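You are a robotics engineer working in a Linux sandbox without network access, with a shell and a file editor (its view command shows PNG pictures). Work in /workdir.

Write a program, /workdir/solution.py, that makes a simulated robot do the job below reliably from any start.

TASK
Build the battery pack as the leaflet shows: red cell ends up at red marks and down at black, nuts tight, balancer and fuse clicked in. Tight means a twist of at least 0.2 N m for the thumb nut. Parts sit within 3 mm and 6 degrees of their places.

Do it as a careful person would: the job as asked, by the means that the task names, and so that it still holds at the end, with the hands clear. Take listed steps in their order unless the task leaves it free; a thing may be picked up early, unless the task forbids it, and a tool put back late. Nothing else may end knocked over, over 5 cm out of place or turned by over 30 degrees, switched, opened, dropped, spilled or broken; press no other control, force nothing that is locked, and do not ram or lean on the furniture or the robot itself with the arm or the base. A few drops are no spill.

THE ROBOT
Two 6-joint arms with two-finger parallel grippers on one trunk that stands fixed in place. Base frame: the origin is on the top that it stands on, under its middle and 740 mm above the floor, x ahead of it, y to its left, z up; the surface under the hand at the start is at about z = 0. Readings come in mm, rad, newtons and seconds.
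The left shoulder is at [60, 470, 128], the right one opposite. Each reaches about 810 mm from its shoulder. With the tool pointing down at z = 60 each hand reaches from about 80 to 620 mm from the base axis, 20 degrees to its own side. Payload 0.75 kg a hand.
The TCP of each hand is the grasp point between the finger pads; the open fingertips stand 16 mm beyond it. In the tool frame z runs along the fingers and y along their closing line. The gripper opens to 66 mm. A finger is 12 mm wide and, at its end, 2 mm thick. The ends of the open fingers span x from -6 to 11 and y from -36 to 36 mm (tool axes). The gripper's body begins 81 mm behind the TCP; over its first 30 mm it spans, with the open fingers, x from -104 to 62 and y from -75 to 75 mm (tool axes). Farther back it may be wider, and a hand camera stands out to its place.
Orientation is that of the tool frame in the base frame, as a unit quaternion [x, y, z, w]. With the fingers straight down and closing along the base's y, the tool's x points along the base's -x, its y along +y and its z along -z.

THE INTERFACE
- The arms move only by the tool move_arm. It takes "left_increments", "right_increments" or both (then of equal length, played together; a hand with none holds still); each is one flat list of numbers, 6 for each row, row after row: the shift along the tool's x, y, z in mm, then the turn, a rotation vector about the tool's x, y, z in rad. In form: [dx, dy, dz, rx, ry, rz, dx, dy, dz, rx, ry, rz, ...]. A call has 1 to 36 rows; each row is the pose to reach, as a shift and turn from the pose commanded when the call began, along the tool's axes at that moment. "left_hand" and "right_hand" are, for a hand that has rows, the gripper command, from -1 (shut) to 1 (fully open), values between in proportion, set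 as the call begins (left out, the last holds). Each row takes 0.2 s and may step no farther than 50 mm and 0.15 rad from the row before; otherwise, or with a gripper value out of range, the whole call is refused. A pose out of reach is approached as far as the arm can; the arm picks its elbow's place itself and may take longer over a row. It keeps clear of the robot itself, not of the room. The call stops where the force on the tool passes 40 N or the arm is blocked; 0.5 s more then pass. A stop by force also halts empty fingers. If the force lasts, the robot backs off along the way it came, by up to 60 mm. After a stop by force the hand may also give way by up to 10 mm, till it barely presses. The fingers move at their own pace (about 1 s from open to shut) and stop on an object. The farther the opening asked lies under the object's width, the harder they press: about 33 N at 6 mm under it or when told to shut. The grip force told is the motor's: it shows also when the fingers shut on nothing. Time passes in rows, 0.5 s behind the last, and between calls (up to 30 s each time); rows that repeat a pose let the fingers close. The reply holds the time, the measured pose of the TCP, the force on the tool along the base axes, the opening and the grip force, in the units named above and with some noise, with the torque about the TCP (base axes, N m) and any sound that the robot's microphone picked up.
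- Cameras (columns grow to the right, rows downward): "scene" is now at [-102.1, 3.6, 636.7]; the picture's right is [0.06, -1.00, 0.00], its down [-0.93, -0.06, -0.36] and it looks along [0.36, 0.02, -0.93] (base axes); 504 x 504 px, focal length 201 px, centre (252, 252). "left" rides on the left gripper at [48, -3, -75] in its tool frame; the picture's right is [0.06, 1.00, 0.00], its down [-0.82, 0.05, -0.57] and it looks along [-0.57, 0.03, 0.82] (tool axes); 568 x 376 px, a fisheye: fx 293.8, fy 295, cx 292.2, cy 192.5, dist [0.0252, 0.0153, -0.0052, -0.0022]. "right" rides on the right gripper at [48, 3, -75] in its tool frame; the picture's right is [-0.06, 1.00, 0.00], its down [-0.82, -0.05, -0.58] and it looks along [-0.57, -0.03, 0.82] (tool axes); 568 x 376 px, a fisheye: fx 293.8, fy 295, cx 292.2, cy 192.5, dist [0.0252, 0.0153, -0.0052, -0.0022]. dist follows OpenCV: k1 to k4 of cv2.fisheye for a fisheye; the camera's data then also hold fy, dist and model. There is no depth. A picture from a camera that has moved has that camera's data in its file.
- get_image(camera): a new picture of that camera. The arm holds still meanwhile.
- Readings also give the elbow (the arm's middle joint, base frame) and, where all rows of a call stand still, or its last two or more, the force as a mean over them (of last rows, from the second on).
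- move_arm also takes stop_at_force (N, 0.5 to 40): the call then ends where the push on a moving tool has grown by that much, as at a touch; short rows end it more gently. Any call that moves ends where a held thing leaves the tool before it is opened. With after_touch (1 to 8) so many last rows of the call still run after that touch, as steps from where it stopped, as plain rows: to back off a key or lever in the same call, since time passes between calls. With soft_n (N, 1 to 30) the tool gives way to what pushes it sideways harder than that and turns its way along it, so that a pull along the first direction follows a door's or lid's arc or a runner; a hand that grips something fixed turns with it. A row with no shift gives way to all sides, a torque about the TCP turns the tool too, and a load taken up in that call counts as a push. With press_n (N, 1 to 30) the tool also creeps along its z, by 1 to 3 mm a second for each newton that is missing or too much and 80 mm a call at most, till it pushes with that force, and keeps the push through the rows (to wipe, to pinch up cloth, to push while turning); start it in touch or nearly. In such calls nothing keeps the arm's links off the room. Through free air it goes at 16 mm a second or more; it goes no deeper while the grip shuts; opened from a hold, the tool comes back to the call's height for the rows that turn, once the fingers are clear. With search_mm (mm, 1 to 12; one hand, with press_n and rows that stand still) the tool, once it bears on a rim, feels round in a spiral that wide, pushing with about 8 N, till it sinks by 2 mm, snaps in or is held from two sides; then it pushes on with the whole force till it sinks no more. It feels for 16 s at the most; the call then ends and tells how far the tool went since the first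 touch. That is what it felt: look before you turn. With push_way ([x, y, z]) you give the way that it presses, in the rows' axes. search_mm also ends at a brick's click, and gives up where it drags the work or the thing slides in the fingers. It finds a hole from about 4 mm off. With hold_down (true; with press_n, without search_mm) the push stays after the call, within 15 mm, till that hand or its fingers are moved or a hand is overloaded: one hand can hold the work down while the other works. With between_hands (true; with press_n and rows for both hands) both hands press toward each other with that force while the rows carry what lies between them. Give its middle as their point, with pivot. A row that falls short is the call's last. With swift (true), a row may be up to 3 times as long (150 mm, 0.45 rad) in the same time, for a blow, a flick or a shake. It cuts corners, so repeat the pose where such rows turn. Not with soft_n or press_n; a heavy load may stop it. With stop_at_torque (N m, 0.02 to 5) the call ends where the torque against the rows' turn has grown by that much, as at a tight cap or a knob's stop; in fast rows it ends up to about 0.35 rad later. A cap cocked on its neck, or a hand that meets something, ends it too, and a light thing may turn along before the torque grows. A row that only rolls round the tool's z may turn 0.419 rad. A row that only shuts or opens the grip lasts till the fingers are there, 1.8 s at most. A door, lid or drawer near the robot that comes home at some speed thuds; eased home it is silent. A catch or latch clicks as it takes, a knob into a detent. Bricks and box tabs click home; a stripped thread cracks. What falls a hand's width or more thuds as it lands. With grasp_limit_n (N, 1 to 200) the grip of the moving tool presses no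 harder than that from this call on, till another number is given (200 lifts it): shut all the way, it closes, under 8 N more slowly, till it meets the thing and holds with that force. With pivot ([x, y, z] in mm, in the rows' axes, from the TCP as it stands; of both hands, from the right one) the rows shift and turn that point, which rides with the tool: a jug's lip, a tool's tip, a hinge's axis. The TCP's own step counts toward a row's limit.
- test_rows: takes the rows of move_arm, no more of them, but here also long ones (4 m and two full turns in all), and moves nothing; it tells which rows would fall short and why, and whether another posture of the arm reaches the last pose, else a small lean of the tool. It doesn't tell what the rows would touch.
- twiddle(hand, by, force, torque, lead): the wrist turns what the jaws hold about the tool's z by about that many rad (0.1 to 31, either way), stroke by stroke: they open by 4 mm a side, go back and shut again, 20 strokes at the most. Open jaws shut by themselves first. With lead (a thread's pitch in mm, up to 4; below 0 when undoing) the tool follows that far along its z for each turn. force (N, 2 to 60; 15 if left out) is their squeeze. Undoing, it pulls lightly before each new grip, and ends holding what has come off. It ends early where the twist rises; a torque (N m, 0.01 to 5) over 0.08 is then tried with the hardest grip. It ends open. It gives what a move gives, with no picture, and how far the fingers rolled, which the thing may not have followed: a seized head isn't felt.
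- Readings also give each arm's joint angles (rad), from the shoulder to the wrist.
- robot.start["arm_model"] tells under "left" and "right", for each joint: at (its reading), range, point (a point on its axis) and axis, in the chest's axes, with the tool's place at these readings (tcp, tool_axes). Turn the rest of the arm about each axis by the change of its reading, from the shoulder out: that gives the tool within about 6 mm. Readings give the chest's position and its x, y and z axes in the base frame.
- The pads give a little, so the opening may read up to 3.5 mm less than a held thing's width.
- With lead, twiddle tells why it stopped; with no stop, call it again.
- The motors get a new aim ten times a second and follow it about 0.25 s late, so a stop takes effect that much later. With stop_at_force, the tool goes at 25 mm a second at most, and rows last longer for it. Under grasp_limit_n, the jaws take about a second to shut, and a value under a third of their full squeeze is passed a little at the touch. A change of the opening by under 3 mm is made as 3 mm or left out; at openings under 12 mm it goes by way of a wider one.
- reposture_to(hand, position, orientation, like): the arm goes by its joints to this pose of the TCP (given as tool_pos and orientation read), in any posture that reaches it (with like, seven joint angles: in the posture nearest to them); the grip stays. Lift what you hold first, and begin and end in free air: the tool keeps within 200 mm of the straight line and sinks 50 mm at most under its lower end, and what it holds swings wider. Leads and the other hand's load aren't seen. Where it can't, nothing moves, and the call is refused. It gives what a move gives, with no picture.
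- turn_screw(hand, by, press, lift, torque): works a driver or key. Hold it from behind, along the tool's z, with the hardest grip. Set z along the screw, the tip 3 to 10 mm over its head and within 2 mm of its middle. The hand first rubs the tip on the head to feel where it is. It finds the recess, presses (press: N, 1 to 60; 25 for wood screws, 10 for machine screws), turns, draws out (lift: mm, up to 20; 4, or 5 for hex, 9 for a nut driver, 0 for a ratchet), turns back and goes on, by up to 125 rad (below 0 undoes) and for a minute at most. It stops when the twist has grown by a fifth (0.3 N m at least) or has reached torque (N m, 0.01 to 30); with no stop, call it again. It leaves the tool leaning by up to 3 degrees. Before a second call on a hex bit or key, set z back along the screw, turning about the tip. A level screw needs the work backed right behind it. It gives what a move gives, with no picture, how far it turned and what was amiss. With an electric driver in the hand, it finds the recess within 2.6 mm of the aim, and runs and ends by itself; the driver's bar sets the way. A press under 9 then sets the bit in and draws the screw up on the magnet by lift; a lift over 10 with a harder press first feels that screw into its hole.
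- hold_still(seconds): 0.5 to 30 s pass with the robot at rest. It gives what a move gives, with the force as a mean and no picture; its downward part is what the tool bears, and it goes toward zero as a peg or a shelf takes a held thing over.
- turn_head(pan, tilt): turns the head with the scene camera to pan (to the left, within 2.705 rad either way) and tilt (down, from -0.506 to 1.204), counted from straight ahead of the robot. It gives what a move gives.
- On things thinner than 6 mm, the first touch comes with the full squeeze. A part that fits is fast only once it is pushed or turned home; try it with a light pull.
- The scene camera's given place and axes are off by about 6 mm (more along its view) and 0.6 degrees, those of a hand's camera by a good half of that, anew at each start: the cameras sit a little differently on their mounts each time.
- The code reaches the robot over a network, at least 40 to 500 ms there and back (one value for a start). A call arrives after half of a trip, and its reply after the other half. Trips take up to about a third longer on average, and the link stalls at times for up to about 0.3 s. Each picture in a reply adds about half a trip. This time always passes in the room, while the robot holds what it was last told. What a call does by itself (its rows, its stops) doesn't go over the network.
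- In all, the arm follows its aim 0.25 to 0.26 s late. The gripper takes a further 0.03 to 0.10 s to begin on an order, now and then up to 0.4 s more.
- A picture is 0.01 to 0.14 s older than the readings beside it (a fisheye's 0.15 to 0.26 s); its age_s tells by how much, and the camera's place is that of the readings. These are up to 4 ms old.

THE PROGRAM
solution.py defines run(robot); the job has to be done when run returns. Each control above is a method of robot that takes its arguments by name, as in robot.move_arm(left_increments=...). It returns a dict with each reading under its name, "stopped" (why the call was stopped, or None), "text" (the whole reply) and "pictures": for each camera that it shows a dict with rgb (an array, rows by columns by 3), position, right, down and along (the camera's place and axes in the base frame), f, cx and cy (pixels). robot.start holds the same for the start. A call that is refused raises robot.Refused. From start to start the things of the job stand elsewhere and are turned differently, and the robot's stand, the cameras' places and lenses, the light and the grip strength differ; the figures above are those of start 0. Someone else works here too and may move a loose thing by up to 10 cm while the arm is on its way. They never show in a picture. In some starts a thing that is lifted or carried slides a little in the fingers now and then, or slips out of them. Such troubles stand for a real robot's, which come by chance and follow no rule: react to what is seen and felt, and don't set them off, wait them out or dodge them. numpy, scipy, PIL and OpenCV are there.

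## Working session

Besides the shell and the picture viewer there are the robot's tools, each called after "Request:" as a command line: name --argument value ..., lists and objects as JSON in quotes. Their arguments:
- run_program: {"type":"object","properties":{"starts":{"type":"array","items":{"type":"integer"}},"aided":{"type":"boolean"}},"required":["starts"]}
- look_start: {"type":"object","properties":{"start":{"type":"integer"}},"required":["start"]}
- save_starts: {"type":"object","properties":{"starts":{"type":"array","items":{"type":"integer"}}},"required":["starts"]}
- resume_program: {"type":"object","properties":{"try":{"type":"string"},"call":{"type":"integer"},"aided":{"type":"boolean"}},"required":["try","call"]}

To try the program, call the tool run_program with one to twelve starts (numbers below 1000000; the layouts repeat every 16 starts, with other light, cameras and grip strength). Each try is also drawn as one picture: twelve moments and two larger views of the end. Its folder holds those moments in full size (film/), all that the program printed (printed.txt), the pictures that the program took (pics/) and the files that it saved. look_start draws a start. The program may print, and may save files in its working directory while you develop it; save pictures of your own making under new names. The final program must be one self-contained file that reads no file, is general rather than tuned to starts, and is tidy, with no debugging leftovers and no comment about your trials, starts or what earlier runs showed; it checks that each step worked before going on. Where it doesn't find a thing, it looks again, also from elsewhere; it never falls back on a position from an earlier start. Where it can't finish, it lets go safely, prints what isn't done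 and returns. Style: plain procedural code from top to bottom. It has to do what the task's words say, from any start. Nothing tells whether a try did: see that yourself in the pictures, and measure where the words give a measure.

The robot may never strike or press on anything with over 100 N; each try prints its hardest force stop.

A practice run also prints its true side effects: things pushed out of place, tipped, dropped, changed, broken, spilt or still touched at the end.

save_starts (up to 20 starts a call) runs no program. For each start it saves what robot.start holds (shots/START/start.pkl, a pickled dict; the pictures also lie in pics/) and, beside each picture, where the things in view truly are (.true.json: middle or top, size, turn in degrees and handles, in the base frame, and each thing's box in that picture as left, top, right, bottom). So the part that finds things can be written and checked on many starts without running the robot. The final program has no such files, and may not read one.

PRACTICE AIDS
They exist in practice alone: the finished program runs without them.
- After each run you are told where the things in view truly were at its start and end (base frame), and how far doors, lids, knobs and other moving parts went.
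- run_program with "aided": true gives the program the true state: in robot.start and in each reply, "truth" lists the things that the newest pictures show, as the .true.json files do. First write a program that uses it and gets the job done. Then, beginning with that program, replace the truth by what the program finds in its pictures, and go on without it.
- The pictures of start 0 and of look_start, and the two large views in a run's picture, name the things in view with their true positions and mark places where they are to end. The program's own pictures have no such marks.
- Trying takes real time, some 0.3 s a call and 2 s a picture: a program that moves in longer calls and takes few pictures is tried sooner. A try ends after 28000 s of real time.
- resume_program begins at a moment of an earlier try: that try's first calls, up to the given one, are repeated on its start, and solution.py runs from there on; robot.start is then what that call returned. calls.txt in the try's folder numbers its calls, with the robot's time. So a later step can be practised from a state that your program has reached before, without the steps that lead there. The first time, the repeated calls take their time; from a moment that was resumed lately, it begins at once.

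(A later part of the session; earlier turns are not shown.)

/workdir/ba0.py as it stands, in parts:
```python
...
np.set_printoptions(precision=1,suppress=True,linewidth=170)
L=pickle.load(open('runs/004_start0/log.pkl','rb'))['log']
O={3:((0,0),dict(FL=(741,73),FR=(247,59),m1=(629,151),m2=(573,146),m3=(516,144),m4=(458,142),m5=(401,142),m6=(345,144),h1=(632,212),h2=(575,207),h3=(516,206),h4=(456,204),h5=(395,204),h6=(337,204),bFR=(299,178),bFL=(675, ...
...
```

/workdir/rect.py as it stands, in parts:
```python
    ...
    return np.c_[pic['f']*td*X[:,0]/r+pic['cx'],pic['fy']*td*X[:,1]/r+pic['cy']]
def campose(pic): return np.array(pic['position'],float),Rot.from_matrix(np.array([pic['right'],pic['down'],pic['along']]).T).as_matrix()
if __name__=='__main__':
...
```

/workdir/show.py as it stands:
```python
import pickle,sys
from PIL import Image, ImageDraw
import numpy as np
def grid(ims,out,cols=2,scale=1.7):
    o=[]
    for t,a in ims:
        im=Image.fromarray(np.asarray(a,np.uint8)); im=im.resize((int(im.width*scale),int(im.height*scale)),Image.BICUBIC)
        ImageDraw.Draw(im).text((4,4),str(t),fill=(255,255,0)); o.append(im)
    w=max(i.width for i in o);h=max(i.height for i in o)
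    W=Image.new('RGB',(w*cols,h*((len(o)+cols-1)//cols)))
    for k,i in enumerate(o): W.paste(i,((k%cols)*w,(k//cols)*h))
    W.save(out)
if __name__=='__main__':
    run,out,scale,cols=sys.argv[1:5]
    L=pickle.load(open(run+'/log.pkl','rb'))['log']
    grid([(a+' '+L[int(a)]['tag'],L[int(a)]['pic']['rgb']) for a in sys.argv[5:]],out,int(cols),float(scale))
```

View /workdir/v/a.png

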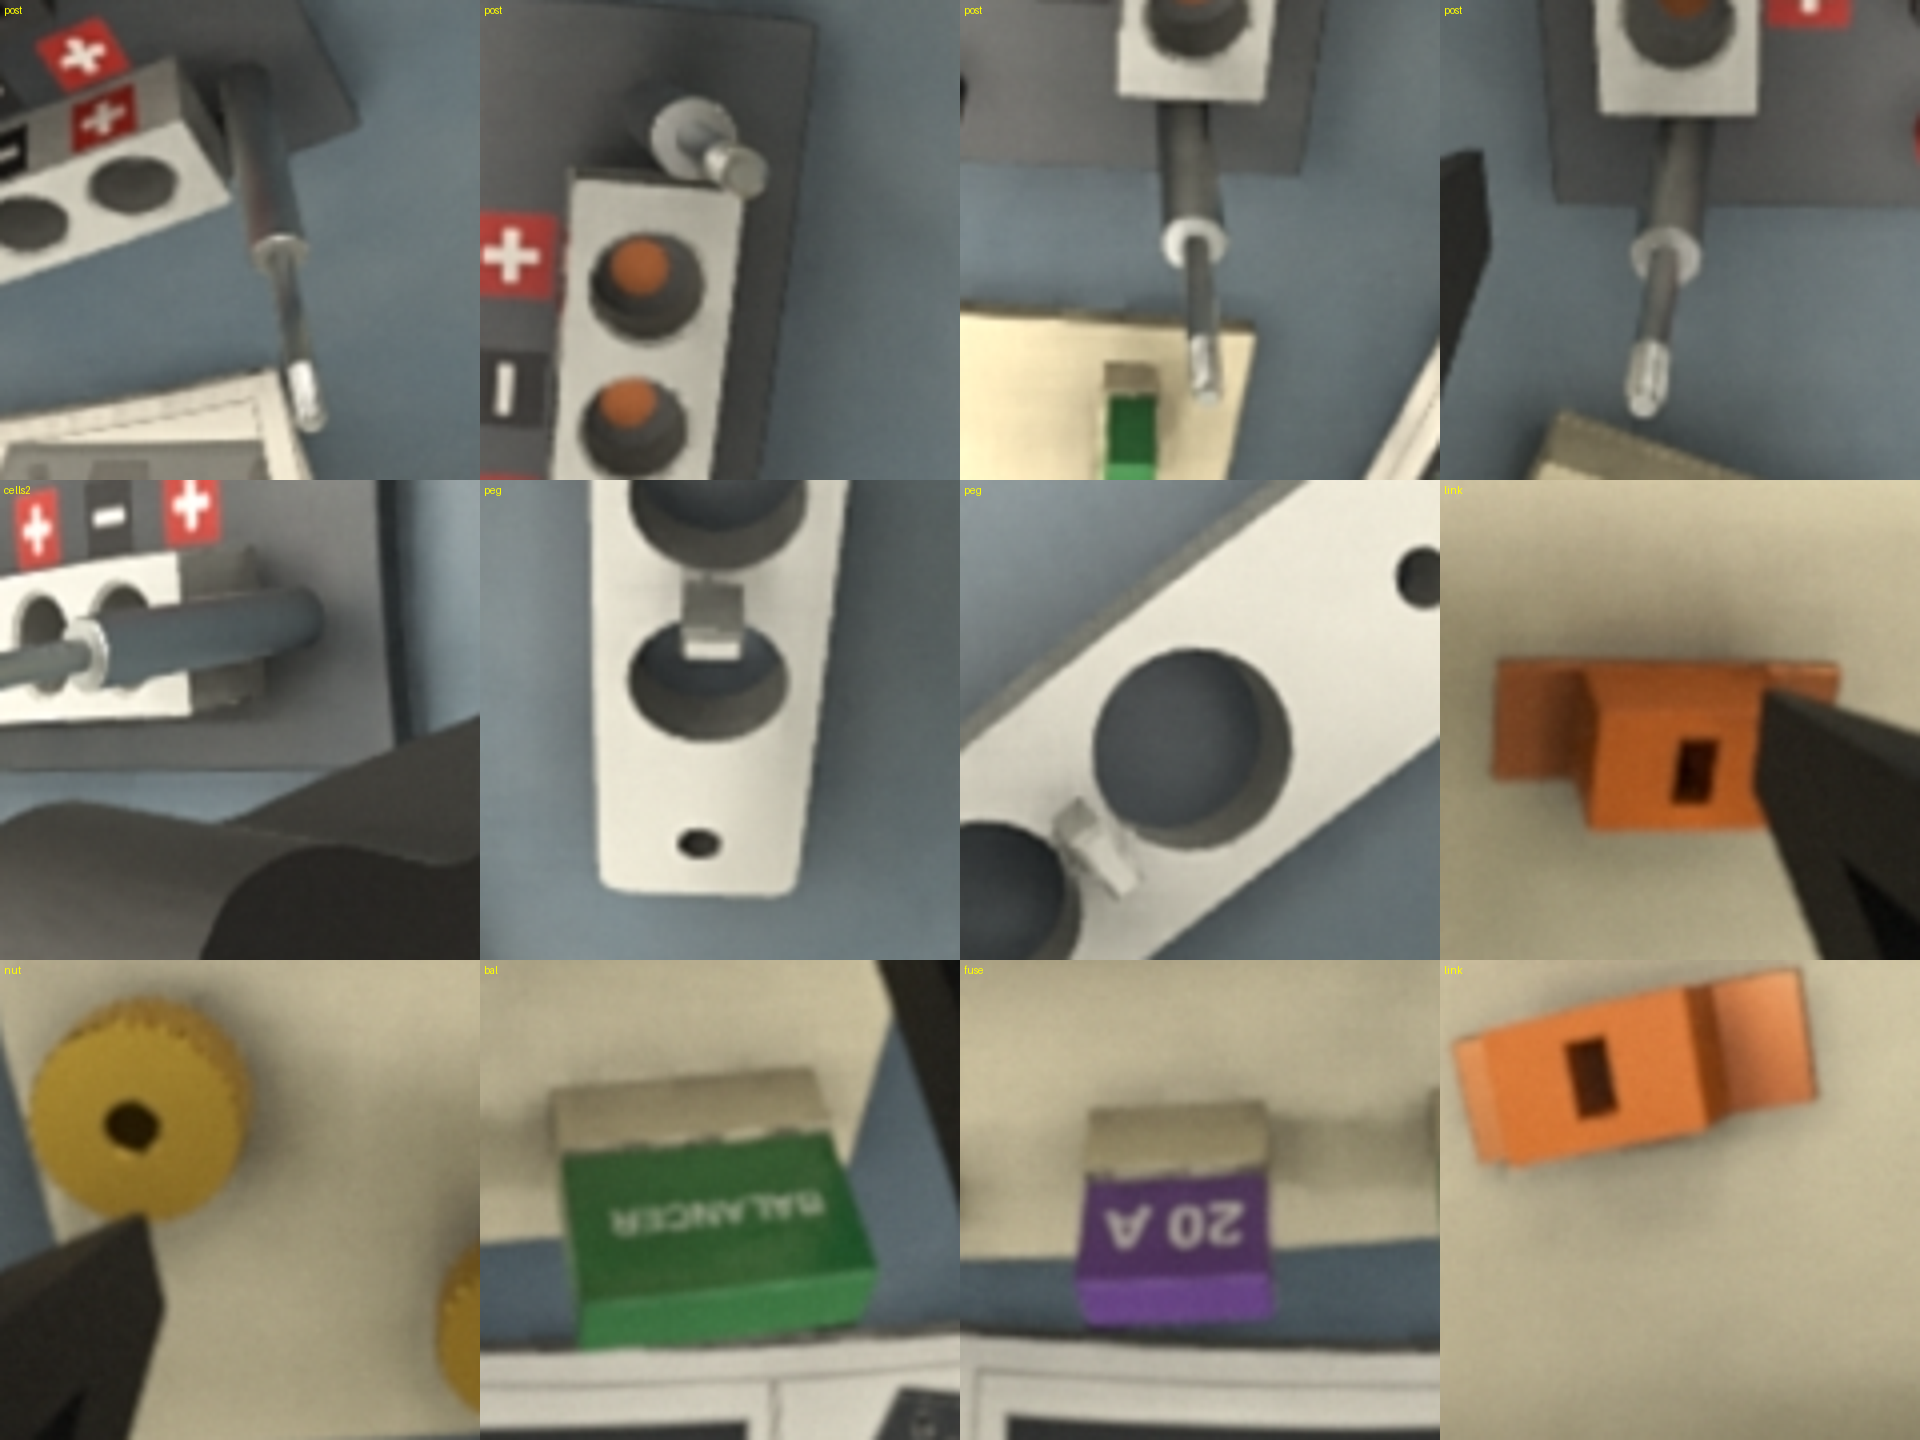

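```bash
mkdir -p /workdir/src; cd /workdir; cat > src/a_geometry.py <<'EOF'
from types import SimpleNamespace

import cv2
import numpy as np
from scipy.spatial.transform import Rotation

S = SimpleNamespace()
HANDS = ("left", "right")
UP = np.array([0.0, 0.0, 1.0])
DEG = np.pi / 180


# ---------------------------------------------------------------- poses (4 x 4, mm and rad)

def pose(shift=(0, 0, 0), turn=(0, 0, 0)):
    T = np.eye(4)
    T[:3, :3] = cv2.Rodrigues(np.array(turn, float))[0]
    T[:3, 3] = shift
    return T


def flat(x, y, z, yaw=0.0):
    return pose((x, y, z), (0, 0, yaw))


def inverse(T):
    return np.linalg.inv(T)


def apply(T, points):
    return np.asarray(points, float) @ T[:3, :3].T + T[:3, 3]


def turn_of(T):
    return Rotation.from_matrix(T[:3, :3]).as_rotvec()


def yaw_of(T):
    return np.arctan2(T[1, 0], T[0, 0])


def wrap(angle, period=2 * np.pi):
    return (angle + period / 2) % period - period / 2


def unit(v):
    return v / (np.linalg.norm(v, axis=-1, keepdims=True) + 1e-12)


def shifted(T, by):
    return pose(by) @ T


def between(A, B, share):
    T = A @ pose(turn=share * turn_of(inverse(A) @ B))
    T[:3, 3] = A[:3, 3] + share * (B[:3, 3] - A[:3, 3])
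    return T


def apart(A, B):
    """Shift and turn, along the base axes, that take pose A to pose B."""
    return np.r_[B[:3, 3] - A[:3, 3], turn_of(B @ inverse(A))]


def moved(T, step):
    M = pose(turn=step[3:]) @ T
    M[:3, 3] = T[:3, 3] + step[:3]
    return M


# ---------------------------------------------------------------- shapes made of boxes and rods

def box(x, y, z, colour, holes=()):
    """Spans along x, y and z; holes (x, y, radius) go through along z."""
    return dict(low=np.array([x[0], y[0], z[0]], float), high=np.array([x[1], y[1], z[1]], float),
                colour=colour, holes=np.array(holes, float).reshape(-1, 3))


def rod(x, y, radius, z, colour):
    return dict(rod=np.array([x, y, radius, z[0], z[1]], float), colour=colour)


def around(middle, size):
    return middle - size / 2, middle + size / 2


def line_points(a, b, spacing=1.0):
    count = max(1, int(round(np.linalg.norm(b - a) / spacing)) - 2)
    share = (np.arange(count) + 1.5) / (count + 2)
    return np.c_[a + np.outer(share, b - a), np.tile(unit(b - a), (count, 1))]


def circle_points(x, y, radius, z):
    a = np.linspace(0, 2 * np.pi, max(16, int(6.3 * radius)), endpoint=False)
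    return np.c_[x + radius * np.cos(a), y + radius * np.sin(a), np.full(len(a), z), -np.sin(a), np.cos(a), 0 * a]


def shape(solids):
    """Adds points along all edges (place and direction) to a list of solids."""
    edges = []
    for s in solids:
        if "rod" in s:
            x, y, radius, z0, z1 = s["rod"]
            edges += [circle_points(x, y, radius, z) for z in ((z0, z1) if z1 - z0 > 0.5 else (z1,))]
            continue
        low, high = s["low"], s["high"]
        levels = [(a, b) if b - a > 0.5 else (b,) for a, b in zip(low, high)]
        for i, j, k in ((0, 1, 2), (1, 2, 0), (2, 0, 1)):
            for u in levels[j] if len(levels[i]) == 2 else ():
                for v in levels[k]:
                    a, b = low.copy(), high.copy()
                    a[[j, k]] = b[[j, k]] = u, v
                    edges.append(line_points(a, b))
        edges += [circle_points(*hole, z) for hole in s["holes"] for z in levels[2]]
    edges = np.vstack(edges)
    low, high = edges[:, :3].min(0) - 1, edges[:, :3].max(0) + 1
    return dict(solids=solids, edges=edges, low=low, high=high)


def cross_box(low, high, eye, rays):
    a, b = (low - eye) / rays, (high - eye) / rays
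    near = np.minimum(a, b)
    return near, near.max(1), np.maximum(a, b).min(1)


def cross_tube(x, y, radius, eye, rays):
    ox, oy = eye[0] - x, eye[1] - y
    a = rays[:, 0] ** 2 + rays[:, 1] ** 2
    b = ox * rays[:, 0] + oy * rays[:, 1]
    square = b * b - a * (ox * ox + oy * oy - radius * radius)
    root = np.sqrt(np.maximum(square, 0))
    return np.where(square > 0, (-b - root) / a, np.inf), (-b + root) / a


def cast_solid(solid, eye, rays):
    """How far each ray goes before it meets the solid, and the surface's normal there."""
    normal = np.zeros_like(rays)
    if "rod" in solid:
        x, y, radius, z0, z1 = solid["rod"]
        near, far = cross_tube(x, y, radius, eye, rays)
        a, b = (z0 - eye[2]) / rays[:, 2], (z1 - eye[2]) / rays[:, 2]
        t, far = np.maximum(near, np.minimum(a, b)), np.minimum(far, np.maximum(a, b))
        t[(t >= far) | (t < 0)] = np.inf
        side = np.isfinite(t) & (t == near)
        normal[:, 2] = -np.sign(rays[:, 2]) * ~side
        normal[side, :2] = (eye[:2] + t[side, None] * rays[side, :2] - (x, y)) / radius
        return t, normal
    near, t, far = cross_box(solid["low"], solid["high"], eye, rays)
    face = near.argmax(1)
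    normal[np.arange(len(t)), face] = -np.sign(rays[np.arange(len(t)), face])
    t[(t >= far) | (t < 0)] = np.inf
    for x, y, radius in solid["holes"]:
        enter, wall = cross_tube(x, y, radius, eye, rays)
        inside = (enter < t) & (t < wall)
        t[inside] = np.where(wall < far, wall, np.inf)[inside]
        normal[inside] = -UP
    return t, normal


def cast(things, eye, rays):
    """Distance and shaded colour of what each ray meets among the (shape, pose) pairs or on the table."""
    depth = np.where(rays[:, 2] < 0, -(eye[2] + 2) / np.minimum(rays[:, 2], -1e-6), 1e6)
    colour = np.tile(np.array(TABLE, float), (len(rays), 1))
    for form, T in things:
        own_eye, own_rays = apply(inverse(T), eye), rays @ T[:3, :3] + 1e-9
        _, near, far = cross_box(form["low"], form["high"], own_eye, own_rays)
        some = np.flatnonzero((near < far) & (near < depth) & (far > 0))
        for solid in form["solids"] if len(some) else ():
            t, normal = cast_solid(solid, own_eye, own_rays[some])
            nearer = t < depth[some]
            if nearer.any():
                rise = normal[nearer] @ T[2, :3]
                depth[some[nearer]] = t[nearer]
                colour[some[nearer]] = np.outer(0.64 + np.where(rise > 0, 0.36, 0.16) * rise, solid["colour"])
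    return depth, colour


# ---------------------------------------------------------------- cameras

def to_pixels(lens, points):
    """Pixels of points that are given in the camera's frame."""
    off = np.hypot(points[..., 0], points[..., 1]) + 1e-9
    if "dist" in lens:
        a = np.minimum(np.arctan2(off, points[..., 2]), 1.5)
        scale = a * np.polyval(np.r_[lens["dist"][::-1], 1], a * a) / off
    else:
        scale = 1 / np.maximum(points[..., 2], 1.0)
    return np.stack([lens["f"] * scale * points[..., 0] + lens["cx"] - 0.5,
                     lens.get("fy", lens["f"]) * scale * points[..., 1] + lens["cy"] - 0.5], -1)


def to_rays(lens, pixels):
    """Unit rays, in the camera's frame, through pixels."""
    xy = (np.asarray(pixels, float) + 0.5 - (lens["cx"], lens["cy"])) / (lens["f"], lens.get("fy", lens["f"]))
    if "dist" not in lens:
        return unit(np.c_[xy, np.ones(len(xy))])
    a = off = np.linalg.norm(xy, axis=1) + 1e-9
    for _ in range(5):
        a = off / np.polyval(np.r_[lens["dist"][::-1], 1], a * a)
    return np.c_[xy * (np.sin(a) / off)[:, None], np.cos(a)]


def pick_up(image, pixels):
    """The image's values at pixels (an array of rows by columns by 2)."""
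    return cv2.remap(image, pixels.astype(np.float32), None, cv2.INTER_LINEAR, borderMode=cv2.BORDER_REPLICATE)


def is_free(view, pixels):
    """Which pixels lie in the picture and off the fingers."""
    return cv2.remap(view["free"], pixels.reshape(-1, 1, 2).astype(np.float32), None, cv2.INTER_NEAREST).ravel() > 0


def visible_edges(view, eye_pose, form, T, things, most=500):
    """Points on the edges of a thing that the camera should see, with the step in colour across each."""
    eye = eye_pose[:3, 3]
    own_eye = apply(inverse(T), eye)
    edges = [form["edges"]]
    for x, y, radius, z0, z1 in [s["rod"] for s in form["solids"] if "rod" in s]:
        toward = own_eye[:2] - (x, y)
        if z1 - z0 > 2 and np.linalg.norm(toward) > 1.2 * radius:
            for a in np.arctan2(toward[1], toward[0]) + np.array([-1, 1]) * np.arccos(radius / np.linalg.norm(toward)):
                foot = np.array([x + radius * np.cos(a), y + radius * np.sin(a), z0])
                edges.append(line_points(foot, foot + (z1 - z0) * UP))
    edges = np.vstack(edges)
    points = apply(T, edges[:, :3])
    reach = np.linalg.norm(points - eye, axis=1)
    across = np.cross(unit(points - eye), edges[:, 3:] @ T[:3, :3].T)
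    length = np.linalg.norm(across, axis=1) * view["f"] / reach
    length *= is_free(view, to_pixels(view, apply(inverse(eye_pose), points)))
    keep = np.diff(np.floor(np.cumsum(length) / max(1.5, length.sum() / (3 * most))), prepend=0) > 0
    edges, points, reach, across = edges[keep], points[keep], reach[keep], unit(across[keep])
    if not len(edges):
        return edges, np.zeros((0, 3))
    seen = [cast(things, eye, unit(points + across * (side * reach / view["f"])[:, None] - eye))
            for side in (-1.2, 1.2, -0.1, 0.1)]
    step = seen[1][1] - seen[0][1]
    keep = np.abs(np.minimum(seen[2][0], seen[3][0]) - reach) < 0.6 + reach / view["f"]
    keep &= (np.linalg.norm(step, axis=1) > 30) & (np.abs(seen[3][1] - seen[2][1] - step).max(1) < 20)
    return edges[keep], step[keep]


def edge_pixels(view, relative, edges):
    """For edge points of a thing at a pose relative to the camera: their pixels, the edges' normals in the
    picture, and how the pixels move with a small shift and turn of the thing along its own axes."""
    points = apply(relative, edges[:, :3])
    pixels = to_pixels(view, points)
    slope = (to_pixels(view, points[:, None] + 0.01 * relative[:3, :3].T) - pixels[:, None]).transpose(0, 2, 1) / 0.01
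    along = unit(np.einsum("nij,nj->ni", slope, edges[:, 3:]))
    return pixels, np.c_[-along[:, 1], along[:, 0]], np.concatenate([slope, np.cross(edges[:, None, :3], slope)], 2)


def nearest_edges(view, pixels, normals, steps, span):
    """For each point, how far along its normal the picture has an edge with the expected step in colour,
    and how clear that edge is (0 to 1)."""
    offsets = np.arange(-span - 1.5, span + 1.51, 0.5)
    profile = pick_up(view["image"], pixels[:, None] + normals[:, None] * offsets[None, :, None])
    change = profile[:, 4:] - profile[:, :-4]
    offsets = offsets[2:-2]
    size = np.linalg.norm(steps, axis=1)
    strength = np.einsum("nsc,nc->ns", change, steps / size[:, None])
    likeness = np.clip(strength / (np.linalg.norm(change, axis=2) + 1), 0, 1)
    clear = np.clip(strength / (6 + 0.22 * size[:, None]), 0, 1) * np.clip((likeness - 0.4) / 0.4, 0, 1)
    peak = (strength[:, 1:-1] >= strength[:, :-2]) & (strength[:, 1:-1] > strength[:, 2:])
    merit = peak * clear[:, 1:-1] * np.sqrt(np.abs(strength[:, 1:-1])) / (1 + 2 * (offsets[1:-1] / span) ** 2)
    n, best = np.arange(len(pixels)), merit.argmax(1) + 1
    a, b, c = strength[n, best - 1], strength[n, best], strength[n, best + 1]
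    fraction = np.clip((a - c) / np.minimum(2 * (a - 2 * b + c), -1e-6), -0.5, 0.5)
    return offsets[best] + 0.5 * fraction, clear[n, best] * (merit[n, best - 1] > 0)
EOF
cat > cal.py <<'EOF'
# dev: geometry calibration by joint edge fitting over many pictures
import pickle,sys,time
exec(open('/workdir/src/a_geometry.py').read())
from show import grid
np.set_printoptions(precision=2,suppress=True,linewidth=170)
TABLE=(115,135,145)
PLATE,WHITE,RED,BLACK,INK,COPPER=(95,95,97),(210,210,203),(205,50,45),(58,58,58),(235,235,225),(175,100,55)
SOCKET,DARK,STEEL,WOOD,TEAL,CAP=(74,74,74),(22,22,22),(150,155,157),(230,220,180),(60,175,165),(190,190,185)
ORANGE,YELLOW,BRASS,GREEN,PURPLE,FINGER=(225,120,50),(235,195,50),(185,145,40),(55,145,70),(120,65,160),(45,45,43)
def base_solids(g):
    ys=[g['pitch']*(2.5-i) for i in range(6)]; z=g['plate']; x=g['row']; f=x-g['bw']/2
    s=[box(around(0,g['W']),around(0,g['L']),(0,z),PLATE),box(around(x,g['bw']),around(0,g['bl']),(z,g['top']),WHITE,[(x,y,g['hole']) for y in ys])]
    for i,y in enumerate(ys):
        c=BLACK if i%2 else RED; m=g['mx'];mz=g['mz']
        s+=[rod(x,y,g['cu'],(z,z+.3),COPPER),box(around(m,g['ms']),around(y,g['ms']),(z,z+.1),c),box(around(m,g['iw']),around(y,g['il']),(z,z+.2),INK),
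            box((f-.1,f),around(y,g['ms']),around(mz,g['ms']),c),box((f-.2,f),around(y,g['il']),around(mz,g['iw']),INK)]
        if i%2==0: s+=[box(around(m,g['il']),around(y,g['iw']),(z,z+.2),INK),box((f-.2,f),around(y,g['iw']),around(mz,g['il']),INK)]
    for y,l,sl,w,sw in((g['by'],g['bsl'],g['bslot'],g['bsw'],g['bslotw']),(g['fy'],g['fsl'],g['fslot'],g['fsw'],g['fslotw'])):
        s+=[box(around(g['sx'],w),around(y,l),(z,g['sz']),SOCKET),box(around(g['sx'],sw),around(y,sl),(g['sz'],g['sz']+.1),DARK)]
    for sg,c in((1,RED),(-1,(40,40,40))):
        s+=[rod(g['tx'],sg*g['ty'],g['tr'],(z,g['tz']),c),rod(g['px'],sg*g['py'],g['pr'],(z,g['pz']),(135,140,140)),rod(g['px'],sg*g['py'],g['pr'],(g['pz'],g['pz']+.1),WHITE),
            rod(g['px'],sg*g['py'],g['sr'],(g['pz'],g['s1']),(135,140,140)),rod(g['px'],sg*g['py'],g['sr'],(g['s1'],116),(300,300,295))]
    return s
def campose(pic):
    T=np.eye(4);T[:3,:3]=Rotation.from_matrix(np.array([pic['right'],pic['down'],pic['along']]).T).as_matrix();T[:3,3]=pic['position'];return T
def mkview(pic,mask=True):
    v={k:pic[k] for k in('f','fy','cx','cy','dist') if k in pic}; v['image']=cv2.GaussianBlur(pic['rgb'].astype(np.float32),(0,0),0.6); v['rgb']=pic['rgb']
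    fr=np.zeros(pic['rgb'].shape[:2],np.uint8); fr[3:-3,3:-3]=1
    if mask and 'dist' in pic:
        cv2.fillPoly(fr,[np.array([[0,180],[110,178],[218,126],[220,170],[170,376],[0,376]]),np.array([[568,180],[480,178],[382,126],[378,170],[425,376],[568,376]])],0)
    v['free']=fr; return v
def draw(v,items,sc=2):
    im=cv2.resize(v['rgb'],None,fx=sc,fy=sc,interpolation=cv2.INTER_CUBIC)
    for px,ok in items:
        for u,o in zip(px,ok): cv2.circle(im,(int((u[0]+.5)*sc*16-8),int((u[1]+.5)*sc*16-8)),10,(0,255,0) if o else (255,0,255),-1,cv2.LINE_AA,4)
    return im
def fit(v,C,form,T,things=None,spans=(8,6,4,3,2,2),search=0):
    rel=inverse(C)@T
    for k,sp in enumerate(spans):
        C=T@inverse(rel)
        if k%2==0: e,st=visible_edges(v,C,form,T,things or [(form,T)])
        px,n,J=edge_pixels(v,rel,e)
        if k==0 and search:
            best=None
            for du in range(-search,search+1,2):
                for dv in range(-search,search+1,2):
                    o,w=nearest_edges(v,px[::3]+(du,dv),n[::3],st[::3],2); 
                    if best is None or w.sum()>best[0]: best=(w.sum(),du,dv)
            rel=pose(turn=(-best[2]/v['f'],best[1]/v['f'],0))@rel; px,n,J=edge_pixels(v,rel,e)
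        o,w=nearest_edges(v,px,n,st,sp); H=np.einsum('ni,nij->nj',n,J); d=np.zeros(6)
        for it in range(6):
            ww=w/(1+((o-H@d)/(sp/4))**2)**2; d=np.linalg.solve((H.T*ww)@H+np.diag([.003]*3+[100]*3),(H.T*ww)@o)
        rel=rel@pose(d[:3],d[3:])
    return T@inverse(rel),px,(w>.5)&(np.abs(o)<1)
def calibrate(build,g,free,views,cams,T,rounds=4,prior=0.3):
    for rd in range(rounds):
        form=shape(build(g)); pert=[]
        A=np.eye(len(free))*prior; b=np.zeros(len(free))
        for k in free:
            g2=dict(g); g2[k]+=1e-4; pert.append(shape(build(g2)))
        for i,v in enumerate(views):
            cams[i],_,_=fit(v,cams[i],form,T,spans=(3,2))
            C=cams[i]; rel=inverse(C)@T
            e,st=visible_edges(v,C,form,T,[(form,T)],most=900)
            px,n,J=edge_pixels(v,rel,e); o,w=nearest_edges(v,px,n,st,4 if rd<2 else 2); H=np.einsum('ni,nij->nj',n,J)
            from scipy.spatial import cKDTree
            def alle(f):
                oe=apply(inverse(T),C[:3,3]); E=[f['edges']]
                for x,y,r,z0,z1 in [s['rod'] for s in f['solids'] if 'rod' in s]:
                    tw=oe[:2]-(x,y)
                    if z1-z0>2 and np.linalg.norm(tw)>1.2*r:
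                        for a in np.arctan2(tw[1],tw[0])+np.array([-1,1])*np.arccos(r/np.linalg.norm(tw)):
                            ft=np.array([x+r*np.cos(a),y+r*np.sin(a),z0]);E.append(line_points(ft,ft+(z1-z0)*UP))
                return np.vstack(E)
            E0=alle(form); idx=cKDTree(E0).query(e)[1]; G=np.zeros((len(e),len(free)))
            for j,f in enumerate(pert):
                E1=alle(f)
                if len(E1)==len(E0): G[:,j]=np.einsum('ni,ni->n',H[:,:3],(E1-E0)[idx,:3])/1e-4
            ww=w/(1+(o/(2 if rd<2 else .7))**2)
            Hh=np.linalg.inv((H.T*ww)@H+np.diag([.001]*3+[10]*3)); Gp=G-H@Hh@(H.T*ww)@G
            A+=(Gp.T*ww)@Gp; b+=(Gp.T*ww)@o
        d=np.linalg.solve(A,b)
        for k,x in zip(free,d): g[k]+=x
    sd=np.sqrt(np.diag(np.linalg.inv(A)))
    print(', '.join(f'{k} {g[k]:.2f}({s:.2f})' for k,s in zip(free,sd)))
    return g
if __name__=='__main__':
    g=dict(pitch=30,plate=8,row=21,W=110.1,L=260.1,bw=32,bl=190,top=32,hole=11.2,cu=6,mx=-5.3,ms=18,iw=3.4,il=12.2,mz=20,by=55,fy=-55,bsl=50,bslot=31,bsw=20,bslotw=4,fsl=36,fslot=21,fsw=20,fslotw=4,sx=-36,sz=20,tx=-36,ty=108,tr=6,tz=20,px=21,py=108,pr=6,pz=70,sr=2.5,s1=104)
    views=[];cams=[];meta=[]; t0=time.time()
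    for run,T in(('runs/004_start0',flat(205,45,0,2*DEG)),('runs/004_start5',flat(202,16,0,7*DEG))):
        L=pickle.load(open(run+'/log.pkl','rb'))['log']; form=shape(base_solids(g))
        for i,e in enumerate(L):
            if e['kind']=='pic' and e['tag']=='base':
                v=mkview(e['pic']); C,px,ok=fit(v,inverse(T)@campose(e['pic']),form,np.eye(4),search=20)
                print(i,len(px),round(ok.mean(),2),end='; ')
                if ok.mean()>.45: views.append(v);cams.append(C)
    print(time.time()-t0)
    g=calibrate(base_solids,g,[k for k in g if k not in('pitch','plate')],views,cams,np.eye(4),rounds=5)
    form=shape(base_solids(g)); out=[]
    for k in(1,4,6,10,14,20):
        C,px,ok=fit(views[k],cams[k],form,np.eye(4),spans=(2,2)); out.append((f'{k} {len(px)} {ok.mean():.2f}',draw(views[k],[(px,ok)])[:560,150:1050]))
    grid(out,'v/a.png',2,1)
EOF
time python3 cal.py
```

```text
3 730 0.79; 5 766 0.75; 46 729 0.76; 48 766 0.85; 50 872 0.84; 52 721 0.85; 54 758 0.85; 56 753 0.85; 58 722 0.83; 60 717 0.82; 62 782 0.82; 64 769 0.8; 66 714 0.83; 98 750 0.73; 100 775 0.76; 3 687 0.82; 5 797 0.77; 46 690 0.78; 48 757 0.84; 50 883 0.81; 52 725 0.84; 54 753 0.83; 56 758 0.86; 58 708 0.48; 60 712 0.81; 62 796 0.81; 64 783 0.77; 66 678 0.82; 98 731 0.77; 100 771 0.81; 23.5530424118042
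row 22.39(0.03), W 110.07(0.04), L 259.54(0.09), bw 32.74(0.03), bl 191.42(0.09), top 30.64(0.06), hole 11.12(0.01), cu 6.12(0.03), mx -4.75(0.02), ms 18.06(0.03), iw 3.46(0.04), il 11.69(0.11), mz 20.90(0.21), by 55.13(0.04), fy -54.98(0.05), bsl 48.06(0.08), bslot 30.64(0.18), bsw 18.31(0.05), bslotw 4.83(0.06), fsl 32.92(0.08), fslot 20.49(0.25), fsw 18.28(0.07), fslotw 3.61(0.08), sx -35.71(0.03), sz 21.98(0.09), tx -35.71(0.05), ty 108.24(0.07), tr 5.95(0.04), tz 19.18(0.18), px 22.57(0.07), py 108.22(0.06), pr 6.53(0.03), pz 67.74(0.11), sr 2.76(0.03), s1 99.61(0.14)
real	1m25.487s
user	1m39.467s
sys	0m0.736s
```

View /workdir/v/a.png

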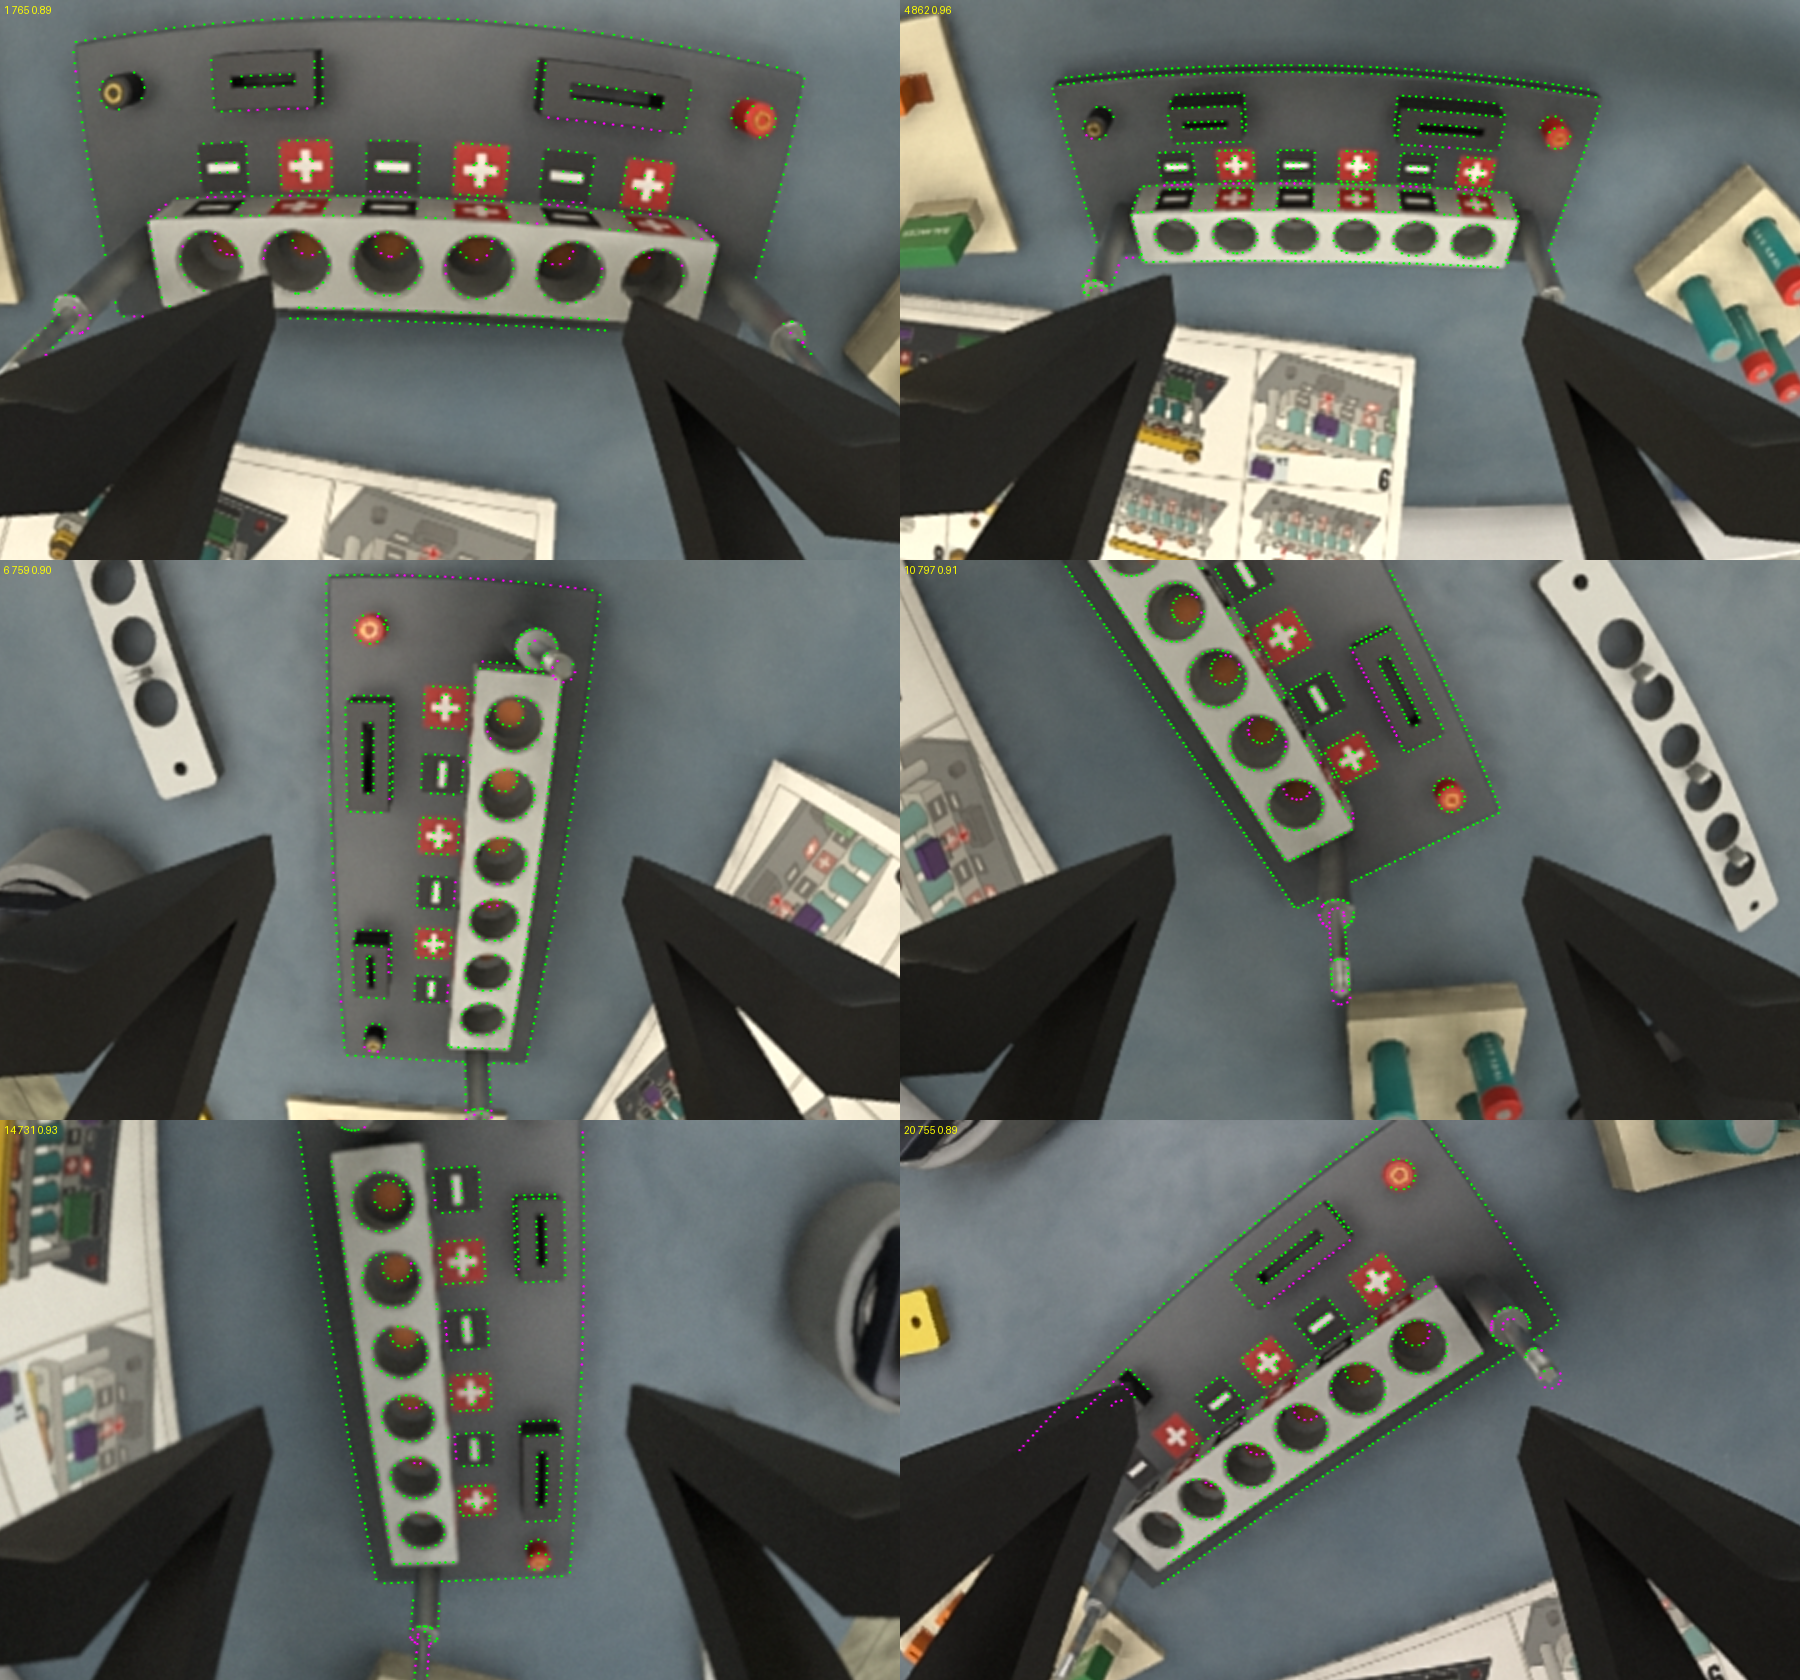

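```bash
cd /workdir; python3 - <<'EOF'
import re
s=open('src/a_geometry.py').read()
s=s.replace('''def box(x, y, z, colour, holes=()):
    """Spans along x, y and z; holes (x, y, radius) go through along z."""''','''def box(x, y, z, colour, holes=(), bevel=0.0):
    """Spans along x, y and z; holes (x, y, radius) go through along z, and begin under their bevel."""''')
s=s.replace("holes=np.array(holes, float).reshape(-1, 3))","holes=holes, bevel=bevel)")
s=s.replace('for hole in s["holes"] for z in levels[2]]','for hole in s["holes"] for z in (low[2], high[2] - s["bevel"])]')
s=s.replace('''    for x, y, radius in solid["holes"]:
        enter, wall = cross_tube(x, y, radius, eye, rays)
        inside = (enter < t) & (t < wall)''','''    rim = t + solid["bevel"] / np.abs(rays[:, 2])
    for x, y, radius in solid["holes"]:
        enter, wall = cross_tube(x, y, radius, eye, rays)
        inside = (enter < rim) & (rim < wall) & (face == 2)''')
s=s.replace("< 0.6 + reach / view[\"f\"]","< 3 + reach / view[\"f\"]")
open('src/a_geometry.py','w').write(s)
s=open('cal.py').read()
s=s.replace("for y in ys])]","for y in ys],g['bev'])]")
s=s.replace("g=dict(pitch=30,plate=8,row=21,","g=dict(bev=1.5,pitch=30,plate=8,row=22,").replace("px=21,","px=22,").replace("sz=20,","sz=22,").replace("bsl=50","bsl=48").replace("fsl=36","fsl=33").replace("bsw=20","bsw=18").replace("fsw=20","fsw=18").replace("pz=70","pz=68").replace("pr=6,","pr=6.4,").replace("s1=104","s1=100").replace("sr=2.5","sr=2.8")
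s=s.replace("A=np.eye(len(free))*prior; b=np.zeros(len(free))","A=np.eye(len(free)+1)*prior; b=np.zeros(len(free)+1)")
s=s.replace("G=np.zeros((len(e),len(free)))","G=np.zeros((len(e),len(free)+1)); G[:,-1]=-np.tanh(st.mean(1)/60)")
s=s.replace("    sd=np.sqrt","    print('bias',d[-1])\n    sd=np.sqrt")
s=s.replace("if ok.mean()>.45","if ok.mean()>.6").replace("print(i,len(px),round(ok.mean(),2),end='; ')","pass")
open('cal.py','w').write(s)
EOF
export OMP_NUM_THREADS=1; time python3 cal.py
```

```text
26.352168560028076
bias 0.04588206017880873
bev 1.89(0.07), row 22.26(0.03), W 109.99(0.05), L 259.44(0.09), bw 32.23(0.04), bl 190.06(0.10), top 32.02(0.07), hole 11.15(0.02), cu 6.11(0.03), mx -4.72(0.02), ms 18.07(0.03), iw 3.37(0.05), il 11.59(0.12), mz 20.94(0.20), by 55.11(0.04), fy -54.95(0.05), bsl 48.05(0.08), bslot 30.66(0.19), bsw 18.32(0.05), bslotw 4.91(0.06), fsl 32.92(0.08), fslot 20.59(0.25), fsw 18.30(0.07), fslotw 3.69(0.08), sx -35.66(0.03), sz 21.97(0.09), tx -35.66(0.04), ty 108.14(0.07), tr 5.96(0.03), tz 19.26(0.17), px 22.61(0.07), py 108.16(0.05), pr 6.49(0.03), pz 67.64(0.11), sr 2.85(0.03), s1 99.44(0.13)
real	1m36.862s
user	1m35.403s
sys	0m0.484s
```

```bash
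cd /workdir; cat > cal2.py <<'EOF'
from cal import *
def frame_solids(g):
    ys=[g['pitch']*(2.5-i) for i in range(6)]
    return [box(around(0,g['W']),around(0,g['L']),(0,g['t']),(225,225,215),[(0,y,g['r']) for y in ys]+[(0,sg*g['py'],g['pr']) for sg in(1,-1)])]+[box(around(0,g['pw']),around(y,g['pt']),(g['t'],g['ph']),(225,225,215)) for y in(-60,0,60)]
def bar_solids(g):
    return [box(around(0,g['W']),around(0,g['L']),(0,g['t']),YELLOW,[(0,sg*g['py'],g['pr']) for sg in(1,-1)])]
out=[]
def job(build,g,free,tag,Ts):
    views=[];cams=[]
    for run,T in Ts:
        L=pickle.load(open(run+'/log.pkl','rb'))['log']; form=shape(build(g))
        for i,e in enumerate(L):
            if e['kind']=='pic' and e['tag']==tag:
                v=mkview(e['pic']); C,px,ok=fit(v,inverse(T)@campose(e['pic']),form,np.eye(4),search=24)
                print(round(ok.mean(),2),end=' ')
                if ok.mean()>.6: views.append(v);cams.append(C)
    g=calibrate(build,g,free,views,cams,np.eye(4),rounds=4)
    form=shape(build(g))
    for k in(2,3):
        C,px,ok=fit(views[k],cams[k],form,np.eye(4),spans=(2,2)); out.append((f'{k} {len(px)} {ok.mean():.2f}',draw(views[k],[(px,ok)])[:560,150:1050]))
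job(frame_solids,dict(pitch=30,W=32.1,L=240.1,t=10.1,r=11.2,py=108,pr=3.3,pw=8.1,pt=4.1,ph=24),['W','L','t','r','py','pr','pw','pt','ph'],'frame',(('runs/004_start0',flat(45,190,0,17*DEG)),('runs/004_start5',flat(39,184,0,15*DEG))))
job(bar_solids,dict(W=32.1,L=240.1,t=10.1,py=108,pr=3.3),['W','py','pr'],'bar',(('runs/004_start0',flat(41,-235,0,7*DEG)),('runs/004_start5',flat(23,-212,0,-27*DEG))))
P=pickle.load(open('runs/003_start0/log.pkl','rb'))
PP={n:list(r['pictures'].values())[0] for n,r,_ in P}
L=pickle.load(open('runs/004_start0/log.pkl','rb'))['log']
def ctray(g):
    cs=[(x,y) for x in(-28,28) for y in(-52,0,52)]; s=[box(around(0,g['W']),around(0,g['L']),(0,g['H']),WOOD,[(x,y,g['hr']) for x,y in cs])]
    for x,y in cs:
        if (x,y) in((-28,52),(28,-52)): s+=[rod(x,y,g['r2'],(5,g['z2']),TEAL),rod(x,y,g['cap'],(g['z2'],g['z2']+.1),CAP)]
        else: s+=[rod(x,y,g['r'],(5,g['band']),TEAL),rod(x,y,g['rr'],(g['band'],g['z']),(235,65,55)),rod(x,y,g['btn'],(g['z'],g['zb']),CAP)]
    return s
def ptray(g):
    s=[box(around(g['x'],g['W']),around(g['y'],g['L']),(0,8),WOOD)]
    for (x,y) in((239,-293),(204,-338)): s+=[rod(x,y,g['nr'],(8,22),BRASS),rod(x,y,g['nh'],(22,22.1),DARK)]
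    s+=[box(around(g['bx'],g['hw']),around(g['by'],g['hl']),(8,g['hz']),WOOD),box(around(g['bx'],g['bw']),around(g['by'],g['bl']),(g['hz'],g['bz']),GREEN)]
    s+=[box(around(g['fx'],g['hw2']),around(g['fy'],g['hl2']),(8,g['hz2']),WOOD),box(around(g['fx'],g['fw']),around(g['fy'],g['fl']),(g['hz2'],g['fz']),PURPLE)]
    x,y=g['lx'],g['ly']
    s+=[box(around(x,16),around(y,44),(8,g['lt']),ORANGE),box(around(x,g['lw']),around(y,g['ll']),(g['lt'],g['lz']),ORANGE),box(around(x,g['sl']),around(y,g['sw']),(g['lz'],g['lz']+.1),(70,30,10))]
    return s
def job2(build,g,free,pics,T):
    views=[];cams=[];form=shape(build(g))
    for p in pics:
        v=mkview(p); C,px,ok=fit(v,inverse(T)@campose(p),form,np.eye(4),search=30,spans=(12,12,8,6,4,3,2,2)); print(round(ok.mean(),2),end=' ');views.append(v);cams.append(C)
    g=calibrate(build,g,free or list(g),views,cams,np.eye(4),rounds=6); form=shape(build(g))
    for k in(0,1):
        C,px,ok=fit(views[k],cams[k],form,np.eye(4),spans=(2,2)); out.append((f'{k} {len(px)} {ok.mean():.2f}',draw(views[k],[(px,ok)])[:560,150:1050]))
g=dict(W=96.1,L=156.1,H=26,hr=11.5,r=10.5,r2=10.5,rr=10.6,z2=75,cap=8,band=62,z=74,zb=75.2,btn=4)
job2(ctray,g,[k for k in g if k!='z2'],[PP['cells'],PP['cells2'],L[89]['pic'],L[62]['pic'],L[64]['pic']],flat(244,338.5,0,-23*DEG))
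g=dict(x=188,y=-255,W=130.1,L=196.1,nr=13,nh=3.3,bx=228,by=-173,hw=14.1,hl=42.1,hz=22,bw=14.1,bl=44.1,bz=49,fx=229,fy=-236,hw2=13.1,hl2=31.1,hz2=22,fw=12.1,fl=29.1,fz=41,lx=149,ly=-249,lt=10,lw=16.1,ll=24.1,lz=22,sl=9.1,sw=5.1)
job2(ptray,g,None,[PP['tray3'],PP['tray2'],PP['tray1'],PP['tray4'],L[95]['pic'],L[56]['pic']],np.eye(4))
grid(out,'v/a.png',2,1)
EOF
export OMP_NUM_THREADS=1; time python3 cal2.py
```

```text
0.83 0.8 0.79 0.82 0.82 0.77 0.83 0.17 0.78 0.76 0.82 0.75 bias -0.16497013015312958
W 32.33(0.06), L 240.65(0.15), t 14.64(0.19), r 11.20(0.03), py 108.08(0.08), pr 3.24(0.06), pw 8.02(0.11), pt 3.23(0.08), ph 26.75(0.22)
1.0 1.0 0.98 1.0 1.0 0.98 bias 0.35459834713000526
W 32.23(0.29), py 107.94(0.26), pr 3.41(0.42)
0.53 0.57 0.56 0.63 0.6 bias 0.011872739131939945
W 100.22(0.14), L 160.13(0.18), H 24.02(0.23), hr 12.36(0.06), r 10.02(0.09), r2 10.15(0.08), rr 10.41(0.03), cap 8.51(0.09), band 62.73(0.23), z 73.34(0.21), zb 74.66(0.27), btn 4.08(0.07)
0.41 0.3 0.39 0.33 0.47 0.38 bias 0.12029747100310473
x 189.05(0.22), y -257.13(0.25), W 132.41(0.62), L 200.29(0.52), nr 12.71(0.06), nh 3.12(0.08), bx 229.71(0.29), by -172.76(0.33), hw 17.08(0.34), hl 43.73(0.38), hz 20.84(0.22), bw 14.04(0.17), bl 43.25(0.28), bz 48.13(0.22), fx 229.77(0.23), fy -235.79(0.20), hw2 17.30(0.37), hl2 29.57(0.30), hz2 20.49(0.21), fw 11.31(0.16), fl 28.77(0.20), fz 39.80(0.22), lx 149.45(0.20), ly -247.38(0.23), lt 10.24(0.28), lw 15.98(0.14), ll 24.07(0.23), lz 21.94(0.26), sl 8.71(0.29), sw 4.74(0.19)
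real	0m45.159s
user	0m43.870s
sys	0m0.426s
```

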